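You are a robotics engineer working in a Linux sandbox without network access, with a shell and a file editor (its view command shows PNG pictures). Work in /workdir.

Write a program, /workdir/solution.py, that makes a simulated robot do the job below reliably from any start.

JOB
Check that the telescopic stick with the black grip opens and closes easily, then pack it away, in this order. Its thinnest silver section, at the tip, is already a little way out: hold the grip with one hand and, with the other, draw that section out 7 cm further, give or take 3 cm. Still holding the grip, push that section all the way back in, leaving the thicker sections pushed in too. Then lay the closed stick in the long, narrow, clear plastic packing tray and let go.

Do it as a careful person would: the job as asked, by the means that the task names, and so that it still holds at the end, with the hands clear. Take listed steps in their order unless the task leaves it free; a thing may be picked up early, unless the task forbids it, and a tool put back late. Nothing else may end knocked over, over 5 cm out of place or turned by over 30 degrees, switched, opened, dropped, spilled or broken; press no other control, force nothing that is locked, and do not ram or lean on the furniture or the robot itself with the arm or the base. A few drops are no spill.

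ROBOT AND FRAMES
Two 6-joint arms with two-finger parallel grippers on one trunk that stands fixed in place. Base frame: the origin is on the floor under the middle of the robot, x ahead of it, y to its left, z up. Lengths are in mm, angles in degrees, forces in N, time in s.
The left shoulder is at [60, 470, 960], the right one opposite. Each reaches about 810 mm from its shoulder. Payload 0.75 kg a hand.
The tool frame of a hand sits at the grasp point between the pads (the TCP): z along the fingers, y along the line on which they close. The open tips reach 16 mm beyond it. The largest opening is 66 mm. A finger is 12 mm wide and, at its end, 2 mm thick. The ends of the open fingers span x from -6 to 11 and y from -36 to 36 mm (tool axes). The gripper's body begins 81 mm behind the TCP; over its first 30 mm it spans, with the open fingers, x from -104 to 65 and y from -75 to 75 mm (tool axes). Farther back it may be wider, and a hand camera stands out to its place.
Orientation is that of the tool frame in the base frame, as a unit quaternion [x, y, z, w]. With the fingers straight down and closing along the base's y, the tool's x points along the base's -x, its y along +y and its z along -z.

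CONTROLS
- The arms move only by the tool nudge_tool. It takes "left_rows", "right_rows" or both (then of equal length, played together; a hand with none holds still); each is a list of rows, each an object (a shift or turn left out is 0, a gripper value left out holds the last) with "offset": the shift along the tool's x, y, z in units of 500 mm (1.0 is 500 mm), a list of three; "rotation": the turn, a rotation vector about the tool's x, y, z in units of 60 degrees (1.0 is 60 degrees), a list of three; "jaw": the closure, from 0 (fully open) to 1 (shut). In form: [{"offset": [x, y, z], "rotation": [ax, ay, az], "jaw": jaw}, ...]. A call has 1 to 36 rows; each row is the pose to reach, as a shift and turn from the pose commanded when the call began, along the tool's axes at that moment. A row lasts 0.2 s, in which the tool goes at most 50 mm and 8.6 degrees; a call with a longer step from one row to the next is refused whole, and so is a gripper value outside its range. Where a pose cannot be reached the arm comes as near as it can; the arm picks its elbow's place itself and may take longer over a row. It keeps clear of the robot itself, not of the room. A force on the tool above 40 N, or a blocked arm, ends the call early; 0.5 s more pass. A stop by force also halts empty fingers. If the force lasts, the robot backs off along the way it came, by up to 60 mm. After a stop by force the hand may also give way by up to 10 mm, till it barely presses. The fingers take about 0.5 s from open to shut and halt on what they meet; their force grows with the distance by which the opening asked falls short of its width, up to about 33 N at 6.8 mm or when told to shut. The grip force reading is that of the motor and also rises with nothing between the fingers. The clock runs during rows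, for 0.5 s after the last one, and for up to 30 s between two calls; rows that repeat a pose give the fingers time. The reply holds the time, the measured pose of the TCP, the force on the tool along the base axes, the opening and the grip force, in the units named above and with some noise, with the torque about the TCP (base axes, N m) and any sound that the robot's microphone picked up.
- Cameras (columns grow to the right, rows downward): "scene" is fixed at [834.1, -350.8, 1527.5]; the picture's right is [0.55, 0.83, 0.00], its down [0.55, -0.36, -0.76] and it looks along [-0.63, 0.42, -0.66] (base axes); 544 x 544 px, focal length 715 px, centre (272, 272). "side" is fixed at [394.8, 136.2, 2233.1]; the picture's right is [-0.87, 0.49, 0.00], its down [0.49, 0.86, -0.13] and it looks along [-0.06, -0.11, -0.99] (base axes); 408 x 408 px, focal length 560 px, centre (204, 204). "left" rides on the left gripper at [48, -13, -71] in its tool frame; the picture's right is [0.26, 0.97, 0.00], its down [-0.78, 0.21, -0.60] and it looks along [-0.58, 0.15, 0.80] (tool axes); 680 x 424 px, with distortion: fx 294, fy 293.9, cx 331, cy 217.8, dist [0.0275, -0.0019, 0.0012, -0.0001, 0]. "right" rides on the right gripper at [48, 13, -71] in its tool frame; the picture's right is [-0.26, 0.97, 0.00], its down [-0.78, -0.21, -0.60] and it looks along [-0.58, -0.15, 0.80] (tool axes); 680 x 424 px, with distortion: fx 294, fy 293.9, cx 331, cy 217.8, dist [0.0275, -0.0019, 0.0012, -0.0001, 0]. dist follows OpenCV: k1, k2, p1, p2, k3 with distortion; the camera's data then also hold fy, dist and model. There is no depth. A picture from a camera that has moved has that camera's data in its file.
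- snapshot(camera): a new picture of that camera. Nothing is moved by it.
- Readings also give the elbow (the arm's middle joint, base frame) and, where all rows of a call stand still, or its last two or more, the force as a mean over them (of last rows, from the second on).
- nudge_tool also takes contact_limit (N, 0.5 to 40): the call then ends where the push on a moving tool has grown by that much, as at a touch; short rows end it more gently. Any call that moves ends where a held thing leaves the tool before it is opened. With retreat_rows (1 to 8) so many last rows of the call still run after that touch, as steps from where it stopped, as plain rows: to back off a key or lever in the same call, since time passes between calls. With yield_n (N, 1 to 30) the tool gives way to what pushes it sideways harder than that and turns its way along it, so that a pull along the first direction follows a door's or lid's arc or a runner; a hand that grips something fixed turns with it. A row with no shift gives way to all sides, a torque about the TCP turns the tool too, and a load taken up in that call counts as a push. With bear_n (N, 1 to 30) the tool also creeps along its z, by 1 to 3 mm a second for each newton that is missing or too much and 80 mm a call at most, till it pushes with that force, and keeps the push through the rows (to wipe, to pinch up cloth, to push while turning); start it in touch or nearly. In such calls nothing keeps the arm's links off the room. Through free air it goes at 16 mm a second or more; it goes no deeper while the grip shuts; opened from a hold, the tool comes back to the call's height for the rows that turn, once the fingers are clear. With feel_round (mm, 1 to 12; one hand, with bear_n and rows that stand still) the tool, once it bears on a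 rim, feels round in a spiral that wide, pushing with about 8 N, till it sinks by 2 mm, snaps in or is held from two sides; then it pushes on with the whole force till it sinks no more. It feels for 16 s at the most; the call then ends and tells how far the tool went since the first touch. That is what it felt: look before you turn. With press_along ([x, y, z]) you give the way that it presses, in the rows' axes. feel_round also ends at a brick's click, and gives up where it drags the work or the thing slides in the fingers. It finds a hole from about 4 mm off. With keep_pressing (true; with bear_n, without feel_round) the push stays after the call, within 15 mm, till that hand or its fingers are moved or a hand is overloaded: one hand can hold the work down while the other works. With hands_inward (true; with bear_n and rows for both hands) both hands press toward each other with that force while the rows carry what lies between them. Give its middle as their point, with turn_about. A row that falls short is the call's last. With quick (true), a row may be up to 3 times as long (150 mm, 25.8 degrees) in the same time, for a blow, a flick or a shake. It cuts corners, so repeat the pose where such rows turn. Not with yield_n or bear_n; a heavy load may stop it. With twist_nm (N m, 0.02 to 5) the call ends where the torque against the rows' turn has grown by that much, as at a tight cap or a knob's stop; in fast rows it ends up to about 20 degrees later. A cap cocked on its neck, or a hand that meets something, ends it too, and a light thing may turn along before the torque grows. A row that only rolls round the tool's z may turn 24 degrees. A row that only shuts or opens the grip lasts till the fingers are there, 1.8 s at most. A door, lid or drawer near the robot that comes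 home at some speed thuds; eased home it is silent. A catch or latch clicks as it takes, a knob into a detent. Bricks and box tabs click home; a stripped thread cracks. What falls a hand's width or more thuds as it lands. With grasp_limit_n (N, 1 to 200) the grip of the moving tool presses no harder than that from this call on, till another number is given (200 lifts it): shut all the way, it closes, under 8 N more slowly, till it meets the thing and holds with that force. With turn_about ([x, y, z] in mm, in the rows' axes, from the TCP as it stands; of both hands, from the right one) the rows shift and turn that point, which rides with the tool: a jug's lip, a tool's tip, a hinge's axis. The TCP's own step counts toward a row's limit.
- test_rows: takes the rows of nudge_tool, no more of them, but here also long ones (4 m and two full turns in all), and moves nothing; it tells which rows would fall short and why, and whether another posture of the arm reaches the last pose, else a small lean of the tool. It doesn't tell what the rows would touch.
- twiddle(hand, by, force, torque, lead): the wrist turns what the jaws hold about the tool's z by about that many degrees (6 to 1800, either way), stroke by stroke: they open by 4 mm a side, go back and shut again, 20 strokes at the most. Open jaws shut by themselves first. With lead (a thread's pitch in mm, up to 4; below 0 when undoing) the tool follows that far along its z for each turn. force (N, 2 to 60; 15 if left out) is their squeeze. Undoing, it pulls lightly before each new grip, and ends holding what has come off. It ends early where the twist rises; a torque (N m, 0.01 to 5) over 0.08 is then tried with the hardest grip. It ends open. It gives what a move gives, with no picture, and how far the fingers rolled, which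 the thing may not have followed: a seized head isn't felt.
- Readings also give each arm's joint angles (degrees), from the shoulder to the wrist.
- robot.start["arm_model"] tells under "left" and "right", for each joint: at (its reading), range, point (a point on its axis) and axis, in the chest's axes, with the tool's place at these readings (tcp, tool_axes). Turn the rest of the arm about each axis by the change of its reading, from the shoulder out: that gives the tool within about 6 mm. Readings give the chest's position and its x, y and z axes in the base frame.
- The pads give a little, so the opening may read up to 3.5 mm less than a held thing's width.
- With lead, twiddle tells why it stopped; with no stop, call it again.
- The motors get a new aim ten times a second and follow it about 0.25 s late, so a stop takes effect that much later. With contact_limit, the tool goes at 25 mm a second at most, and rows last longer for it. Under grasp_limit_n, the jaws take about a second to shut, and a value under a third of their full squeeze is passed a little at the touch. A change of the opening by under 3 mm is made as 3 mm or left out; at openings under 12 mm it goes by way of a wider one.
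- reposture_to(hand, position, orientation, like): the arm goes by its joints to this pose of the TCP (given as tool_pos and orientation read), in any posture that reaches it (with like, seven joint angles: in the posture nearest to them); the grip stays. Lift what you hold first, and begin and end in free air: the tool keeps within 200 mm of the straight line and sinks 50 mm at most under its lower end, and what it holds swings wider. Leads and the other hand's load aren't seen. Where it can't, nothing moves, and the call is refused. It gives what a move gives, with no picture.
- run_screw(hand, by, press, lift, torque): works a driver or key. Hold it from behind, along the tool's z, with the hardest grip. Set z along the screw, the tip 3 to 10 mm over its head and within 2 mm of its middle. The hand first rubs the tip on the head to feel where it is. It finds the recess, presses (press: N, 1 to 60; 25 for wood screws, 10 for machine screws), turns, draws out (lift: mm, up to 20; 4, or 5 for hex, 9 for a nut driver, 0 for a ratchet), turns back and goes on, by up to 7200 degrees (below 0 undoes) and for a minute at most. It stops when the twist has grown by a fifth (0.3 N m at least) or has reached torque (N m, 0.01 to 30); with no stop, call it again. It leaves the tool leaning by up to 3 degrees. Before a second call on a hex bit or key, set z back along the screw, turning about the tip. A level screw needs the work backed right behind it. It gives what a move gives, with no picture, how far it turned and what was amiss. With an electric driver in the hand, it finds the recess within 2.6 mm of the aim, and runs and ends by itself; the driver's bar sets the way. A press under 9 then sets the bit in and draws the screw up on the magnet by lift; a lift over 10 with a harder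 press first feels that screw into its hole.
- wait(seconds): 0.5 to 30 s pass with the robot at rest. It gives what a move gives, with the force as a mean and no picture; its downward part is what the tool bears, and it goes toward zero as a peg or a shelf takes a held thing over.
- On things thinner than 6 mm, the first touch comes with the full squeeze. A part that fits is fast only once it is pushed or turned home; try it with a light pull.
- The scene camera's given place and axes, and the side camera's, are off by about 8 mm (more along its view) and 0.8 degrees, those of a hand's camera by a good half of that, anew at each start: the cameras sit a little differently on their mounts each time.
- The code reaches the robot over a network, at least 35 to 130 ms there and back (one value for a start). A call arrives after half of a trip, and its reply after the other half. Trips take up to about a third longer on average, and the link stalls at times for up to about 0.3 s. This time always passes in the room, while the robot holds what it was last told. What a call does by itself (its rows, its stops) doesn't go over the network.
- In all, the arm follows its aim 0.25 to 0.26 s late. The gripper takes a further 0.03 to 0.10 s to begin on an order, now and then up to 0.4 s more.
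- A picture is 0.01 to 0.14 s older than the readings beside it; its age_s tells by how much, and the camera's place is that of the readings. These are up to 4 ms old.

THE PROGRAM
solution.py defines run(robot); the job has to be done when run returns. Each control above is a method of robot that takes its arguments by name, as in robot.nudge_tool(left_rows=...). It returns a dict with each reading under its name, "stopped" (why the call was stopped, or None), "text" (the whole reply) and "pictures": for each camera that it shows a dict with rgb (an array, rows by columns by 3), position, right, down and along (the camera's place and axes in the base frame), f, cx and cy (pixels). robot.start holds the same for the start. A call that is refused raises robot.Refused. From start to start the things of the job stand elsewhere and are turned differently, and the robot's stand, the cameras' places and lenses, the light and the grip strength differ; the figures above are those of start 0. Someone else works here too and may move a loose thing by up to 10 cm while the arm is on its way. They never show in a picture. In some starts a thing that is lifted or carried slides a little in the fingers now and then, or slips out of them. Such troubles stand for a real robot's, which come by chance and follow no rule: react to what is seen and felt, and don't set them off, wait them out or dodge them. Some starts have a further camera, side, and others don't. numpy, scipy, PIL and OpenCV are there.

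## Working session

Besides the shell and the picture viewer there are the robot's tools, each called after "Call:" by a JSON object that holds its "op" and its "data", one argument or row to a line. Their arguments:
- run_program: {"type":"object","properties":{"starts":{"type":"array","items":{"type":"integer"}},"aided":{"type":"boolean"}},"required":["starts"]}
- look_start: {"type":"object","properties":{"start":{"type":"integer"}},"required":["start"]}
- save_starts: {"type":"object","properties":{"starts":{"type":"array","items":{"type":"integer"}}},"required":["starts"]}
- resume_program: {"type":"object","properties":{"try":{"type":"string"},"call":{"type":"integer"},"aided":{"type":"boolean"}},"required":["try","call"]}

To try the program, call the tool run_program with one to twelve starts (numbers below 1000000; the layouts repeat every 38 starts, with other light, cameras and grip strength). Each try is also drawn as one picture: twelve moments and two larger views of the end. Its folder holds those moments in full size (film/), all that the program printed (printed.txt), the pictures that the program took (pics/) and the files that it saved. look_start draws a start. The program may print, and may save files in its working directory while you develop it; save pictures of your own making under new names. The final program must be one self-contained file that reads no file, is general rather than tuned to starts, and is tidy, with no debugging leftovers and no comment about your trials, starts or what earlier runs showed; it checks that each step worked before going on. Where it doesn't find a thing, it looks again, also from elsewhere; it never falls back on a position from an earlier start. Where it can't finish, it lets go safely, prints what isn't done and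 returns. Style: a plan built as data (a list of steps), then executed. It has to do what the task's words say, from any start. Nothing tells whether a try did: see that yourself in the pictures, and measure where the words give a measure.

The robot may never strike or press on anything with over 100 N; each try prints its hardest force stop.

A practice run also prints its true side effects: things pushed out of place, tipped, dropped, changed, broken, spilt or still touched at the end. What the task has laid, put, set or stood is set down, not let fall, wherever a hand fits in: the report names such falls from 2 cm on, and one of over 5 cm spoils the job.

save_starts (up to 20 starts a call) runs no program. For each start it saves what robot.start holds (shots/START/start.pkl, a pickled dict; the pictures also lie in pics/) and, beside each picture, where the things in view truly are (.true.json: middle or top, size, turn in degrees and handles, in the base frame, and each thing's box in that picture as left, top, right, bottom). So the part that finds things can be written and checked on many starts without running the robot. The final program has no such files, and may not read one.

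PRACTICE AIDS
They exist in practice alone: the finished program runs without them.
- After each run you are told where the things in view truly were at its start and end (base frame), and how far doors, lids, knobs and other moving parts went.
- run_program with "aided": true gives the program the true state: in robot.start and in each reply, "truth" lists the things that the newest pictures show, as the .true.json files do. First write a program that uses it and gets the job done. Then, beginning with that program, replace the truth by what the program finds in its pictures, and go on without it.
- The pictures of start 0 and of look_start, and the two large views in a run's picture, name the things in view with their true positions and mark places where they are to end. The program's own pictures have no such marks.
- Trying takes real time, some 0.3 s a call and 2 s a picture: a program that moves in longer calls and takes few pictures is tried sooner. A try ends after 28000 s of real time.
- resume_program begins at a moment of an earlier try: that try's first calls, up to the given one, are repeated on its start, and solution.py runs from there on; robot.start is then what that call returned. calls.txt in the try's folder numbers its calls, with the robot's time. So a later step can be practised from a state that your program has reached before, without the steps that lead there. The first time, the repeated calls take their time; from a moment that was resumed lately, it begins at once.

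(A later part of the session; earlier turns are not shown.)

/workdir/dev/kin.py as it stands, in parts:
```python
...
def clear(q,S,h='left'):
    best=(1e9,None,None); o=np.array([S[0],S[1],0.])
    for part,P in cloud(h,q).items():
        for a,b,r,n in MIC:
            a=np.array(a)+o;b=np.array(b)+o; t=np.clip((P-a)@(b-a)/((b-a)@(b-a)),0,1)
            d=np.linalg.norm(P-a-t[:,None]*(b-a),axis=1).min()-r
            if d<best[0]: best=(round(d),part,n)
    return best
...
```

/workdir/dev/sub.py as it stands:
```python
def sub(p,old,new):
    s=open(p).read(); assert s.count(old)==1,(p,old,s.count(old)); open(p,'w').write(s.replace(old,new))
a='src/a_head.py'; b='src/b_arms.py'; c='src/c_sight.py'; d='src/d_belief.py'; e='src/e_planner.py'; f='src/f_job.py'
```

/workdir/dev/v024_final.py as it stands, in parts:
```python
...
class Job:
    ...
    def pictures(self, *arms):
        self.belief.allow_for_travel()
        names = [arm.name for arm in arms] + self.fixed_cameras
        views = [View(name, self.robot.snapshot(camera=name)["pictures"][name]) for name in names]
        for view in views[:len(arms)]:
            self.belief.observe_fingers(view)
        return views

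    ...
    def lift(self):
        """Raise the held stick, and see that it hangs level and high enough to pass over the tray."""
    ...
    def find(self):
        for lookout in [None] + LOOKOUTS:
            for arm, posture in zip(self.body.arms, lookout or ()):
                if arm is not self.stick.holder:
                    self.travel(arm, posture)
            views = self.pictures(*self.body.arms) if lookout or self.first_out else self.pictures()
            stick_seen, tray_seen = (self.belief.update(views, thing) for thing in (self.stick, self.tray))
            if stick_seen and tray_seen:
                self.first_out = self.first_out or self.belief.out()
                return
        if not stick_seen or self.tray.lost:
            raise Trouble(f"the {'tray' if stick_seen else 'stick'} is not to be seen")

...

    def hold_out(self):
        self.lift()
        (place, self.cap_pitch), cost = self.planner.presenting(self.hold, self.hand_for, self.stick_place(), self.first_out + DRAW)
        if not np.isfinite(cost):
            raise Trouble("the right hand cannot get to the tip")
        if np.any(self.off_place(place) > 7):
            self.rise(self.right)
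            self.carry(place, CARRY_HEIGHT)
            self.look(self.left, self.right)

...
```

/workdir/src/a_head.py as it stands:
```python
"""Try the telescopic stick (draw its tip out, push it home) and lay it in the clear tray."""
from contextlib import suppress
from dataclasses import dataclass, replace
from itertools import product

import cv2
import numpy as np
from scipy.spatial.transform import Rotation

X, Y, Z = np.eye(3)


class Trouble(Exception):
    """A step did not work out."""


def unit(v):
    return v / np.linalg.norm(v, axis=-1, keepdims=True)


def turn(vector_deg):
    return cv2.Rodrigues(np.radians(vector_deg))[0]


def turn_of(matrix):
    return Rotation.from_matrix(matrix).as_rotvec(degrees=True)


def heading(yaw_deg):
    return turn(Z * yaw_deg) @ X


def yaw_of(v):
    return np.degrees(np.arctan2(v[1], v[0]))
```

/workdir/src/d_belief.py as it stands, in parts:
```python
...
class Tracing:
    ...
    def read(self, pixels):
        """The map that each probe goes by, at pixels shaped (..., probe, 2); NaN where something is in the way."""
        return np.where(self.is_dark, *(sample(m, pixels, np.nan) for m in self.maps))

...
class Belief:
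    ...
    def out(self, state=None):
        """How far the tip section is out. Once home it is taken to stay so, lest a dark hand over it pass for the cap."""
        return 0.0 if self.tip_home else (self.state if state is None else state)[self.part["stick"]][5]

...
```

```bash
cd /workdir; python3 - <<'E'
exec(open('dev/sub.py').read())
sub(f,"if lookout or self.first_out else self.pictures()","if lookout or self.stick.anchor is not None else self.pictures()")
sub(f,"""                self.first_out = self.first_out or self.belief.out()
                return
""","""                return
""")
sub(f,"""    def hold_out(self):
        self.lift()
""","""    def hold_out(self):
        self.lift()
        self.first_out = self.first_out or self.belief.out()
""")
E
cat runs/025_start3030/printed.txt | tail -30; grep -v "^        " runs/025_start3030/dbg.txt | cut -c1-170 | head -70; cat dev/load.py; python3 -c "
import pickle;L=pickle.load(open('dev/layouts.pkl','rb'));print(type(L)); print(L if len(str(L))<3000 else str(L)[:3000])"
```

```text
Setback while trying to take the black grip in the left hand: things lie otherwise than was planned for.
The stick has been opened and closed, and lies in the tray.

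== get_ready #0 t0.0 cal[] 
== find #16 t46.7 cal[] play [0.2 1.8 0.5 0.2 0.2 0.2] [0.3 1.9 0.6 0.3 0.2 0.3]
   #18 stick [342.3 174.9 940.1] yaw-101.3 dip-0.0 out48.0 |T [356. 188. 940.] yaw-79.0 tip76.3 dz0.0
   #18 tray [468.2 122.  930. ] yaw-96.2 |T [482. 135. 937.] yaw-96.0
== take_grip #18 t46.7 cal[] 
 > #19 close_on right 90 p20
   #22 move right [323.9  83.8 984.1] miss[ 2.1 -1.2 -1.6] 0.3deg n1 F[4.3 8.8 0.7] elbow1177
   #25 stick [351.7 184.2 940.2] yaw-101.4 dip-0.0 out36.0 |T [356. 188. 940.] yaw-79.0 tip76.3 dz0.0
   #25 tray [477.1 130.5 930. ] yaw-96.4 |T [482. 135. 937.] yaw-96.0
Setback while trying to take the black grip in the left hand: things lie otherwise than was planned for.
== find #25 t60.8 cal['right'] play [0.2 1.8 0.5 0.2 0.2 0.2] [0.3 1.9 0.6 0.3 0.2 0.3]
   #29 stick [351.6 184.5 940.2] yaw-101.4 dip-0.0 out35.7 |T [356. 188. 940.] yaw-79.0 tip76.3 dz0.0
   #29 tray [477.1 130.9 930.1] yaw-96.4 |T [482. 135. 937.] yaw-96.0
== take_grip #29 t60.8 cal['right'] 
 > #29 close_on right 60 p32
   #34 move right [338.7 120.5 983.7] miss[1.9 0.7 3.8] 0.6deg n4 F[ -5.8 -12.3  -6.1] elbow1168
   #37 stick [351.5 184.4 940.2] yaw-101.3 dip-0.0 out35.6 |T [356. 188. 940.] yaw-79.0 tip76.3 dz0.0
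   #37 tray [477.1 130.9 930.1] yaw-96.4 |T [482. 135. 937.] yaw-96.0
   #40 move right [338.7 120.4 968.7] miss[-1.6  0.7  2.5] 0.4deg n3 F[ 9.1 16.4  1.4] elbow1170
   #43 stick [351.5 184.4 940.2] yaw-101.3 dip-0.1 out35.7 |T [356. 188. 940.] yaw-79.0 tip76.3 dz0.0
   #43 tray [477.1 130.9 930.1] yaw-96.3 |T [482. 135. 937.] yaw-96.0
   #47 move right [338.7 120.3 948.7] miss[ 0.9 -0.3 -0.6] 0.4deg n4 F[ -6.7 -12.7  -5.3] elbow1172
   #50 stick [351.5 184.6 940.2] yaw-101.2 dip-0.1 out35.8 |T [356. 188. 940.] yaw-79.0 tip76.3 dz0.0
   #50 tray [477.1 131.1 930.1] yaw-96.3 |T [482. 135. 937.] yaw-96.0
   width 15.5 force 33.1
 > #51 set_down [355.1 -10.  940.1]
   #52 move right [338.4 122.  956.2] miss[ 0.1 -1.1 -5.3] 0.4deg n1 F[-1.8 -3.3 -3.9] elbow1172
 > #52 carry [355.1 -10.  940.1] 940.3855059836562
   #53 move right [355.1 -74.  950.3] miss[-1.5  1.2  1.8] 0.7deg n1 F[ 2.3  3.4 -4.4] elbow1249
   #54 move right [355.1 -74.  950.1] miss[-0.1 -0.7  0.8] 0.1deg n1 F[-0.8  1.9 -3.9] elbow1249
 > #54 let_go 44.0
   #56 move right [355.2 -74.6 982.1] miss[ 1.4  0.7 -1.1] 0.1deg n1 F[12.3 11.8  2.4] elbow1251
   #59 stick [354.8 -10.7 940.2] yaw-90.1 dip0.0 out35.8 |T [360.  -8. 940.] yaw-2.0 tip77.0 dz0.0
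   #59 tray [477.5 131.4 930. ] yaw-96.3 |T [482. 135. 937.] yaw-96.0
 > #60 close_on left -28 p0
   #63 move left [355.3  17.1 983.3] miss[-0.7 -1.3  1.7] 0.5deg n1 F[-3.8  5.8 -4.7] elbow1186
   #66 stick [355.3 -10.4 940.3] yaw-90.0 dip0.0 out35.9 |T [360.  -8. 940.] yaw-2.0 tip77.0 dz0.0
   #66 tray [477.5 131.9 929.9] yaw-96.2 |T [482. 135. 937.] yaw-96.0
   #67 move left [355.2  17.6 968.3] miss[-0.2 -0.4  0.4] 0.3deg n1 F[-10.1  15.4  -8. ] elbow1190
   #70 stick [355.3 -10.3 940.3] yaw-89.9 dip0.0 out36.0 |T [360.  -8. 940.] yaw-2.0 tip77.0 dz0.0
   #70 tray [477.5 132.  929.9] yaw-96.2 |T [482. 135. 937.] yaw-96.0
   #72 move left [355.2  17.7 948.3] miss[ 0.3  0.2 -1.6] 0.2deg n2 F[-7.4 11.6 -6.5] elbow1191
   #75 stick [355.2 -10.2 940.3] yaw-89.9 dip0.0 out35.9 |T [360.  -8. 940.] yaw-2.0 tip77.0 dz0.0
   #75 tray [477.4 132.1 929.9] yaw-96.2 |T [482. 135. 937.] yaw-96.0
   width 19.7 force 32.8
== hold_out #76 t129.2 cal['left', 'right'] 
 > #76 lift
   #77 move left [355.3  17.4 973.8] miss[-0.9  1.2 -2.7] 0.6deg n1 F[-11.7  16.2 -10.4] elbow1190
   #80 stick [354.3  -8.9 964.8] yaw-89.6 dip0.3 out35.9 |T [359.  -7. 965.] yaw-63.0 tip76.0 dz-1.0
   #80 tray [477.5 132.1 929.9] yaw-96.2 |T [482. 135. 937.] yaw-96.0
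== draw_tip #80 t131.1 cal['left', 'right'] 
 > #80 slide_tip 119.28743845460079 12
 > #80 close_on right 197 p32
   #82 move right [ 356.1 -209.3 1006.9] miss[-0.2  0.2 -1.5] 0.3deg n1 F[ 5.7  3.2 -0.4] elbow1260
   #85 stick [354.7  -9.3 966.9] yaw-89.5 dip0.1 out35.6 |T [359.  -7. 966.] yaw-71.0 tip77.0 dz0.0
   #85 tray [477.6 132.2 929.9] yaw-96.2 |T [482. 135. 937.] yaw-96.0
   #86 move right [ 356.1 -209.7  991.2] miss[-1.4  0.9  3.8] 0.7deg n1 F[6.9 4.  4.2] elbow1260
   #89 stick [354.7  -9.4 966.9] yaw-89.6 dip0.1 out35.4 |T [359.  -7. 967.] yaw-76.0 tip77.0 dz-1.0
   #89 tray [477.6 132.2 929.9] yaw-96.1 |T [482. 135. 937.] yaw-96.0
   #90 move right [ 356.1 -209.8  971.4] miss[-0.4  0.1  0.6] 0.4deg n1 F[1.7 0.1 3.1] elbow1260
   #93 stick [354.9  -9.5 967.2] yaw-89.5 dip-0.0 out35.3 |T [359.  -7. 967.] yaw-81.0 tip77.0 dz0.0
   #93 tray [477.6 132.2 929.9] yaw-96.1 |T [482. 135. 937.] yaw-96.0
   width 12.9 force 33.3
   #100 stick [354.  -10.5 967.4] yaw-89.4 dip0.4 out119.3 |T [359.  -8. 967.] yaw-72.0 tip167.0 dz-1.0
   #100 tray [477.6 132.3 929.9] yaw-96.1 |T [482. 135. 937.] yaw-96.0
== push_tip #100 t145.1 cal['left', 'right'] 
 > #100 slide_tip 0.0 1.8
 > #100 close_on right 280 p32
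   #102 move right [ 357.2 -294.2  970.8] miss[-0.1 -0.4  0.2] 0.3deg n2 F[ 2.8  1.4 -2. ] elbow1259
   #105 stick [354.3 -10.2 968. ] yaw-89.4 dip0.5 out124.2 |T [359.  -8. 967.] yaw-78.0 tip167.0 dz-1.0
import sys,pickle,glob,os,time,json
for _f in sorted(glob.glob('/workdir/src/*.py')): exec(compile(open(_f).read(),_f,'exec'))
np.set_printoptions(precision=1,suppress=True,linewidth=200)
def truth(rep,name):
    t=rep['truth']
    for x in (t if isinstance(t,list) else t['things']):
        if x['name']==name: return x
LAY={l[0]:l for l in pickle.load(open('/workdir/dev/layouts.pkl','rb'))}
def shot(n): return pickle.load(open(f'/workdir/shots/{n}/start.pkl','rb'))
class Fake:
    def __init__(s,st): s.start=st
def setup(st):
    b=Body(Fake(st)); return b,Belief(b,st)
def draw(bel,view,rgb,things,state=None,sc=2,mask=False):
    im=cv2.resize(np.ascontiguousarray(rgb[...,::-1]),None,fx=sc,fy=sc,interpolation=cv2.INTER_CUBIC)
    for th in things:
        st=bel.state if state is None else state
        rel=bel.eye(view,st).inverse()@bel.place(th,st); out=bel.out(st)*(th is bel.stick)
        maps=bel.maps(view,th)
        if mask: m=cv2.resize(np.isnan(maps[0]).astype(np.uint8),None,fx=sc,fy=sc,interpolation=0)>0; im[m]=im[m]*.7+np.array([60,0,0])
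        t=Tracing(view,maps,th.outline,lambda u:(rel,out),np.zeros(1)); off,vis=t.edges(2.5)
        for p,n,o,v in zip(t.pixels[0],t.normal,off,vis):
            if abs(p).max()>3000: continue
            c=(0,255,0) if abs(o)<1.3 else (0,0,255) if v else (255,255,0); tg=np.array([n[1],-n[0]])*1.5
            cv2.line(im,tuple((((p-tg+.5)*sc-.5)*16).astype(int)),tuple((((p+tg+.5)*sc-.5)*16).astype(int)),c,1,cv2.LINE_AA,4)
    return im
def sheet(ims,cols,out='/tmp/m.png'):
    w=max(i.shape[1] for i in ims);h=max(i.shape[0] for i in ims); M=np.zeros((h*-(-len(ims)//cols),w*cols,3),np.uint8)
    for k,i in enumerate(ims): M[k//cols*h:][:i.shape[0],k%cols*w:][:,:i.shape[1]]=i
    cv2.imwrite(out,M)
def show(m): return f"{'OK ' if m.good else 'BAD'} sh{m.share():.2f} c{m.contrast:.2f} s{m.surprise:.1f} "+' '.join(f'{k}:{a}/{n}' for k,(a,n) in m.parts.items() if n)
def fingers(arm): return Thing("fingers", lambda eye, out: finger_outline(arm.width), 0, Pose(np.zeros(3), np.eye(3)), arm)
def replay(run):
    """yields (index, body, belief, view, rgb, reply) for each snapshot"""
    log=pickle.load(open(run+'/log.pkl','rb')); b,bel=setup(log[0][-1])
    for i,e in enumerate(log[1:],1):
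        r=e[-1]
        if 'left_tool_pos' in r:
            for a in b.arms: a.read(r)
        for c,p in r.get('pictures',{}).items(): yield i,b,bel,View(c,p),p['rgb'],r
_LOGS={}
def case(run,c):
    """belief, views, pictures, truth for a dumped case"""
    if run not in _LOGS: _LOGS.clear(); _LOGS[run]=pickle.load(open(f'/workdir/runs/{run}/log.pkl','rb'))
    log=_LOGS[run]; b,bel=setup(log[0][-1]); i=c['at']
    r=[e[-1] for e in log[:i+1] if 'left_tool_pos' in e[-1]][-1]
    for a in b.arms: a.read(r)
    bel.state,bel.spread,bel.calibrated=c['state'].copy(),c['spread'].copy(),set(c['cal'])
    for th,(an,h) in zip((bel.stick,bel.tray),c['things']): th.anchor=an and Pose(*an); th.holder=h and bel.arms[h]
    pics={}
    for e in log[:i+1]: pics.update(e[-1].get('pictures',{}))
    T={}
    for e in log[max(0,i-4):i+1]:
        if 'truth' in e[-1]:
            for k,n in (('stick','telescopic stick'),('tray','clear packing tray'),('tip','stick tip section')):
                if truth(e[-1],n): T[k]=truth(e[-1],n)
    return bel,[View(n,pics[n]) for n in c['views']],pics,T
def cases(run): return pickle.load(open(f'/workdir/runs/{run}/cases.pkl','rb'))
<class 'list'>
[(0, [406.0, 138.0, 940.0], [490.0, 5.0, 937.0], -84.0, array([ 60.8,  21.8,  45.8,   0.2, 113. ,  60.4])), (1, [406.0, 188.0, 940.0], [551.0, -32.0, 937.0], 96.0, array([5.950e+01, 4.900e+00, 7.020e+01, 1.000e-01, 1.056e+02, 5.940e+01])), (2, [456.0, 88.0, 940.0], [612.0, -89.0, 937.0], -92.0, array([6.070e+01, 2.160e+01, 4.610e+01, 1.000e-01, 1.129e+02, 6.050e+01])), (4, [456.0, 188.0, 940.0], [626.0, 66.0, 937.0], 91.0, array([ 49.7,   5.8,  69. ,   0.2, 105.8,  49.6])), (5, [456.0, 188.0, 940.0], [605.0, 62.0, 937.0], -92.0, array([4.940e+01, 3.600e+00, 7.180e+01, 1.000e-01, 1.051e+02, 4.930e+01])),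 (6, [456.0, 238.0, 940.0], [571.0, 9.0, 937.0], 90.0, array([ 48.9,  -1.9,  78.5,   0. , 104. ,  48.9])), (7, [456.0, 238.0, 940.0], [588.0, 54.0, 937.0], -77.0, array([ 49.8,   6.8,  67.8,   0. , 106.1,  49.7])), (8, [456.0, 189.0, 940.0], [542.0, 72.0, 937.0], 89.0, array([ 49.7,   5.7,  69.2,   0.2, 105.8,  49.9])), (10, [456.0, 188.0, 940.0], [610.0, 137.0, 937.0], 92.0, array([-50.3, -15.1,  93.8,   0. , 102.4, -50.1])), (11, [456.0, 89.0, 940.0], [572.0, -47.0, 937.0], 75.0, array([ 6.050e+01,  1.860e+01,  5.100e+01, -1.000e-01,  1.112e+02,
        6.020e+01])), (12, [406.0, 138.0, 940.0], [566.0, -14.0, 937.0], 87.0, array([ 45.2,  38.5,  16.7,   0.2, 125.5,  45.2])), (13, [456.0, 189.0, 940.0], [591.0, 129.0, 937.0], -82.0, array([5.960e+01, 1.000e+01, 6.330e+01, 1.000e-01, 1.072e+02, 5.960e+01])), (14, [456.0, 188.0, 940.0], [602.0, 126.0, 937.0], -96.0, array([ 49.2,   2.3,  73.5,   0.2, 104.8,  49.1])), (16, [456.0, 188.0, 940.0], [579.0, 66.0, 937.0], 100.0, array([ 5.970e+01,  1.050e+01,  6.270e+01, -1.000e-01,  1.074e+02,
        5.960e+01])), (17, [506.0, 238.0, 940.0], [609.0, 78.0, 937.0], -94.0, array([ 4.890e+01, -3.000e+00,  7.980e+01,  1.000e-01,  1.038e+02,
        4.880e+01])), (19, [456.0, 138.0, 940.0], [598.0, 50.0, 937.0], 92.0, array([-43. , -16.4,  93.8,  -0.2, 102.8, -43. ])), (20, [456.0, 138.0, 940.0], [602.0, 43.0, 937.0], 87.0, array([ 59.6,  10.3,  63. ,   0.2, 107.4,  59.5])), (21, [456.0, 188.0, 940.0], [556.0, 51.0, 937.0], -82.0, array([-4.830e+01, -1.630e+01,  9.350e+01,  1.000e-01,  1.028e+02,
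       -4.800e+01])), (22, [506.0, 238.0, 940.0], [653.0, 127.0, 937.0], -85.0, array([4.910e+01, 1.000e-01, 7.620e+01, 0.000e+00, 1.043e+02, 4.900e+01])), (23, [456.0, 139.0, 940.0], [565.0, -11.0, 937.0], 93.0, array([ 5.990e+01,  1.480e+01,  5.650e+01, -1.000e-01,  1.093e+02,
        5.990e+01])), (24, [456.0, 88.0, 940.0], [534.0, 26.0, 937.0], 93.0, array([ 6.030e+01,  2.020e+01,  4.840e+01, -1.000e-01,  1.121e+02,
        6.060e+01])), (25, [456.0, 138.0, 940.0], [588.0, 27.0, 937.0], -105.0, array([ 5.960e+01,  1.220e+01,  5.450e+01, -1.000e-01,  1.139e+02,
        5.960e+01])), (26, [506.0, 188.0, 940.0], [641.0, 14.0, 937.0], 86.0, array([-46.6, -15.5,  89. ,  -0.2, 106.2, -47. ])), (28, [356.0, 188.0, 940.0], [482.0, 135.0, 937.0], -96.0, array([-45.7, -22.2, 116.7,   0. ,  86. , -45.7])), (29, [506.0, 188.0
```

```bash
cd /workdir; cat > /tmp/micwhen.py <<'E'
import sys,pickle,numpy as np
sys.path.insert(0,'/workdir/dev')
import kin
from scipy.spatial.transform import Rotation as Rot
np.set_printoptions(precision=1,suppress=True,linewidth=200)
log=pickle.load(open(sys.argv[1]+'/log.pkl','rb')); S=(356,188)
def q_of(r):
    j=np.array(r['left_joint angles']); return np.r_[j[:2],j[3:]]
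prev=None
for i,(n,k,r) in enumerate(log):
    if 'left_joint angles' not in r: continue
    q=q_of(r)
    if prev is not None and np.abs(q-prev).max()>0.5:
        c=min((kin.clear(prev+(q-prev)*s,S)+(s,) for s in np.linspace(0,1,12)))
        print(i,r['time_s'],q,c)
    prev=q
t=log[0][2]['truth']; print(t if len(str(t))<2500 else str(t)[:2500])
for i,(n,k,r) in enumerate(log):
    if 'truth' in r:
        t=r['truth']; 
        for x in (t if isinstance(t,list) else t['things']):
            if 'micro' in x['name'] or 'mic' in x['name']: print(i,x['name'],x['centre'],x.get('yaw'))
E
python3 /tmp/micwhen.py runs/025_start3030 | cut -c1-220 | head -120
```

```text
3 8.9 [-70.  -29.4 119.5   0.3  94.9 -20.4] (-5, 'fore', 'lead', np.float64(0.0))
4 12.5 [-75.3 -45.5 145.3 -59.4  85.4  -0.6] (33, 'fore', 'foam', np.float64(0.0))
5 14.5 [-76.  -53.8 165.8 -80.1  90.8   0.6] (80, 'fore', 'foam', np.float64(0.0))
6 22.3 [112.3 -53.3 166.1 -78.8  92.1   0.9] (57, 'hand', 'body', np.float64(0.7272727272727273))
8 25.4 [112.1 -11.3 140.6 -80.   91.8  -0.3] (10, 'fore', 'foam', np.float64(1.0))
9 27.7 [112.   10.4 102.  -80.2  91.9  -0.1] (9, 'fore', 'foam', np.float64(0.09090909090909091))
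10 30.7 [ 80.2  27.4  66.6 -74.6  88.2  -0.3] (43, 'upper', 'foam', np.float64(0.0))
11 33.3 [ 58.1  37.2  43.1 -34.8  85.6 -10.3] (68, 'upper', 'foam', np.float64(0.0))
12 40.5 [ 56.9  38.3  41.1  -0.3  92.3 -32.8] (89, 'upper', 'foam', np.float64(0.0))
13 42.0 [ 58.1  36.4  38.4   1.8  94.7 -31.1] (85, 'upper', 'foam', np.float64(1.0))
14 43.6 [ 57.   37.8  41.6   0.2  92.1 -32.9] (85, 'upper', 'foam', np.float64(0.0))
19 53.7 [85.3 38.  40.4 -0.8 93.  -5.1] (91, 'upper', 'foam', np.float64(0.0))
61 118.9 [ 56.5  41.2  43.3   0.7  96.3 -33.3] (108, 'upper', 'foam', np.float64(1.0))
63 121.6 [ 57.1  41.2  41.5  -0.1  96.9 -33.1] (108, 'upper', 'foam', np.float64(0.0))
67 123.8 [ 56.4  40.1  45.6   0.7  93.8 -33.1] (102, 'upper', 'foam', np.float64(1.0))
71 125.9 [ 56.4  39.8  49.8   0.4  89.5 -33. ] (101, 'upper', 'foam', np.float64(0.4545454545454546))
72 127.4 [ 56.2  39.5  50.9   0.6  88.9 -33.1] (99, 'upper', 'foam', np.float64(0.6363636363636364))
77 131.1 [ 56.2  39.7  45.8   0.6  94.1 -33.1] (99, 'upper', 'foam', np.float64(0.0))
107 160.2 [ 55.4  39.8  45.2  -0.2  95.2 -33.9] (99, 'upper', 'foam', np.float64(1.0))
108 162.0 [ 55.9  39.8  45.2   0.4  94.8 -33.3] (99, 'upper', 'foam', np.float64(0.0))
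116 175.5 [ 38.3  36.6  51.7   5.3  95.3 -55.5] (61, 'upper', 'body', np.float64(1.0))
117 178.6 [ 32.3  39.4  48.    6.   98.9 -62.8] (59, 'upper', 'body', np.float64(0.7272727272727273))
118 180.2 [ 32.4  39.4  46.6   5.3  99.8 -62.8] (59, 'upper', 'body', np.float64(0.0))
128 186.0 [ 32.1  40.   47.2   6.1  98.2 -63.1] (58, 'upper', 'body', np.float64(0.0))
134 190.0 [ 31.8  42.3  37.8   6.4 105.4 -62.4] (60, 'upper', 'body', np.float64(0.0))
140 198.3 [85.8 38.3 42.5 -1.7 91.9 -4.7] (68, 'upper', 'body', np.float64(0.0))
[{'name': 'telescopic stick', 'centre': [356.0, 188.0, 940.0], 'size': [20.0, 20.0, 272.0], 'yaw': -79.0, 'tilt': 90, 'foot_top_z': [930.0, 950.0], 'handles': [[368.0, 248.0, 940.0]]}, {'name': 'stick tip section', 'cent
0 microphone lead [261.0, 614.0, 1212.0] None
0 microphone [186.0, 462.0, 1254.0] None
0 microphone bracket [201.0, 541.0, 1335.0] None
1 microphone lead [261.0, 614.0, 1212.0] None
1 microphone [186.0, 462.0, 1254.0] None
1 microphone bracket [201.0, 541.0, 1335.0] None
2 microphone lead [261.0, 614.0, 1212.0] None
2 microphone [186.0, 462.0, 1254.0] None
2 microphone bracket [201.0, 541.0, 1335.0] None
3 microphone lead [255.0, 615.0, 1211.0] None
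3 microphone [186.0, 462.0, 1254.0] None
3 microphone bracket [201.0, 541.0, 1335.0] None
4 microphone lead [255.0, 615.0, 1211.0] None
4 microphone [186.0, 462.0, 1254.0] None
4 microphone bracket [201.0, 541.0, 1335.0] None
5 microphone [186.0, 462.0, 1254.0] None
5 microphone lead [255.0, 615.0, 1211.0] None
5 microphone bracket [201.0, 541.0, 1335.0] None
6 microphone [186.0, 462.0, 1254.0] None
7 microphone [186.0, 462.0, 1254.0] None
8 microphone [186.0, 462.0, 1254.0] None
9 microphone [187.0, 461.0, 1254.0] None
```

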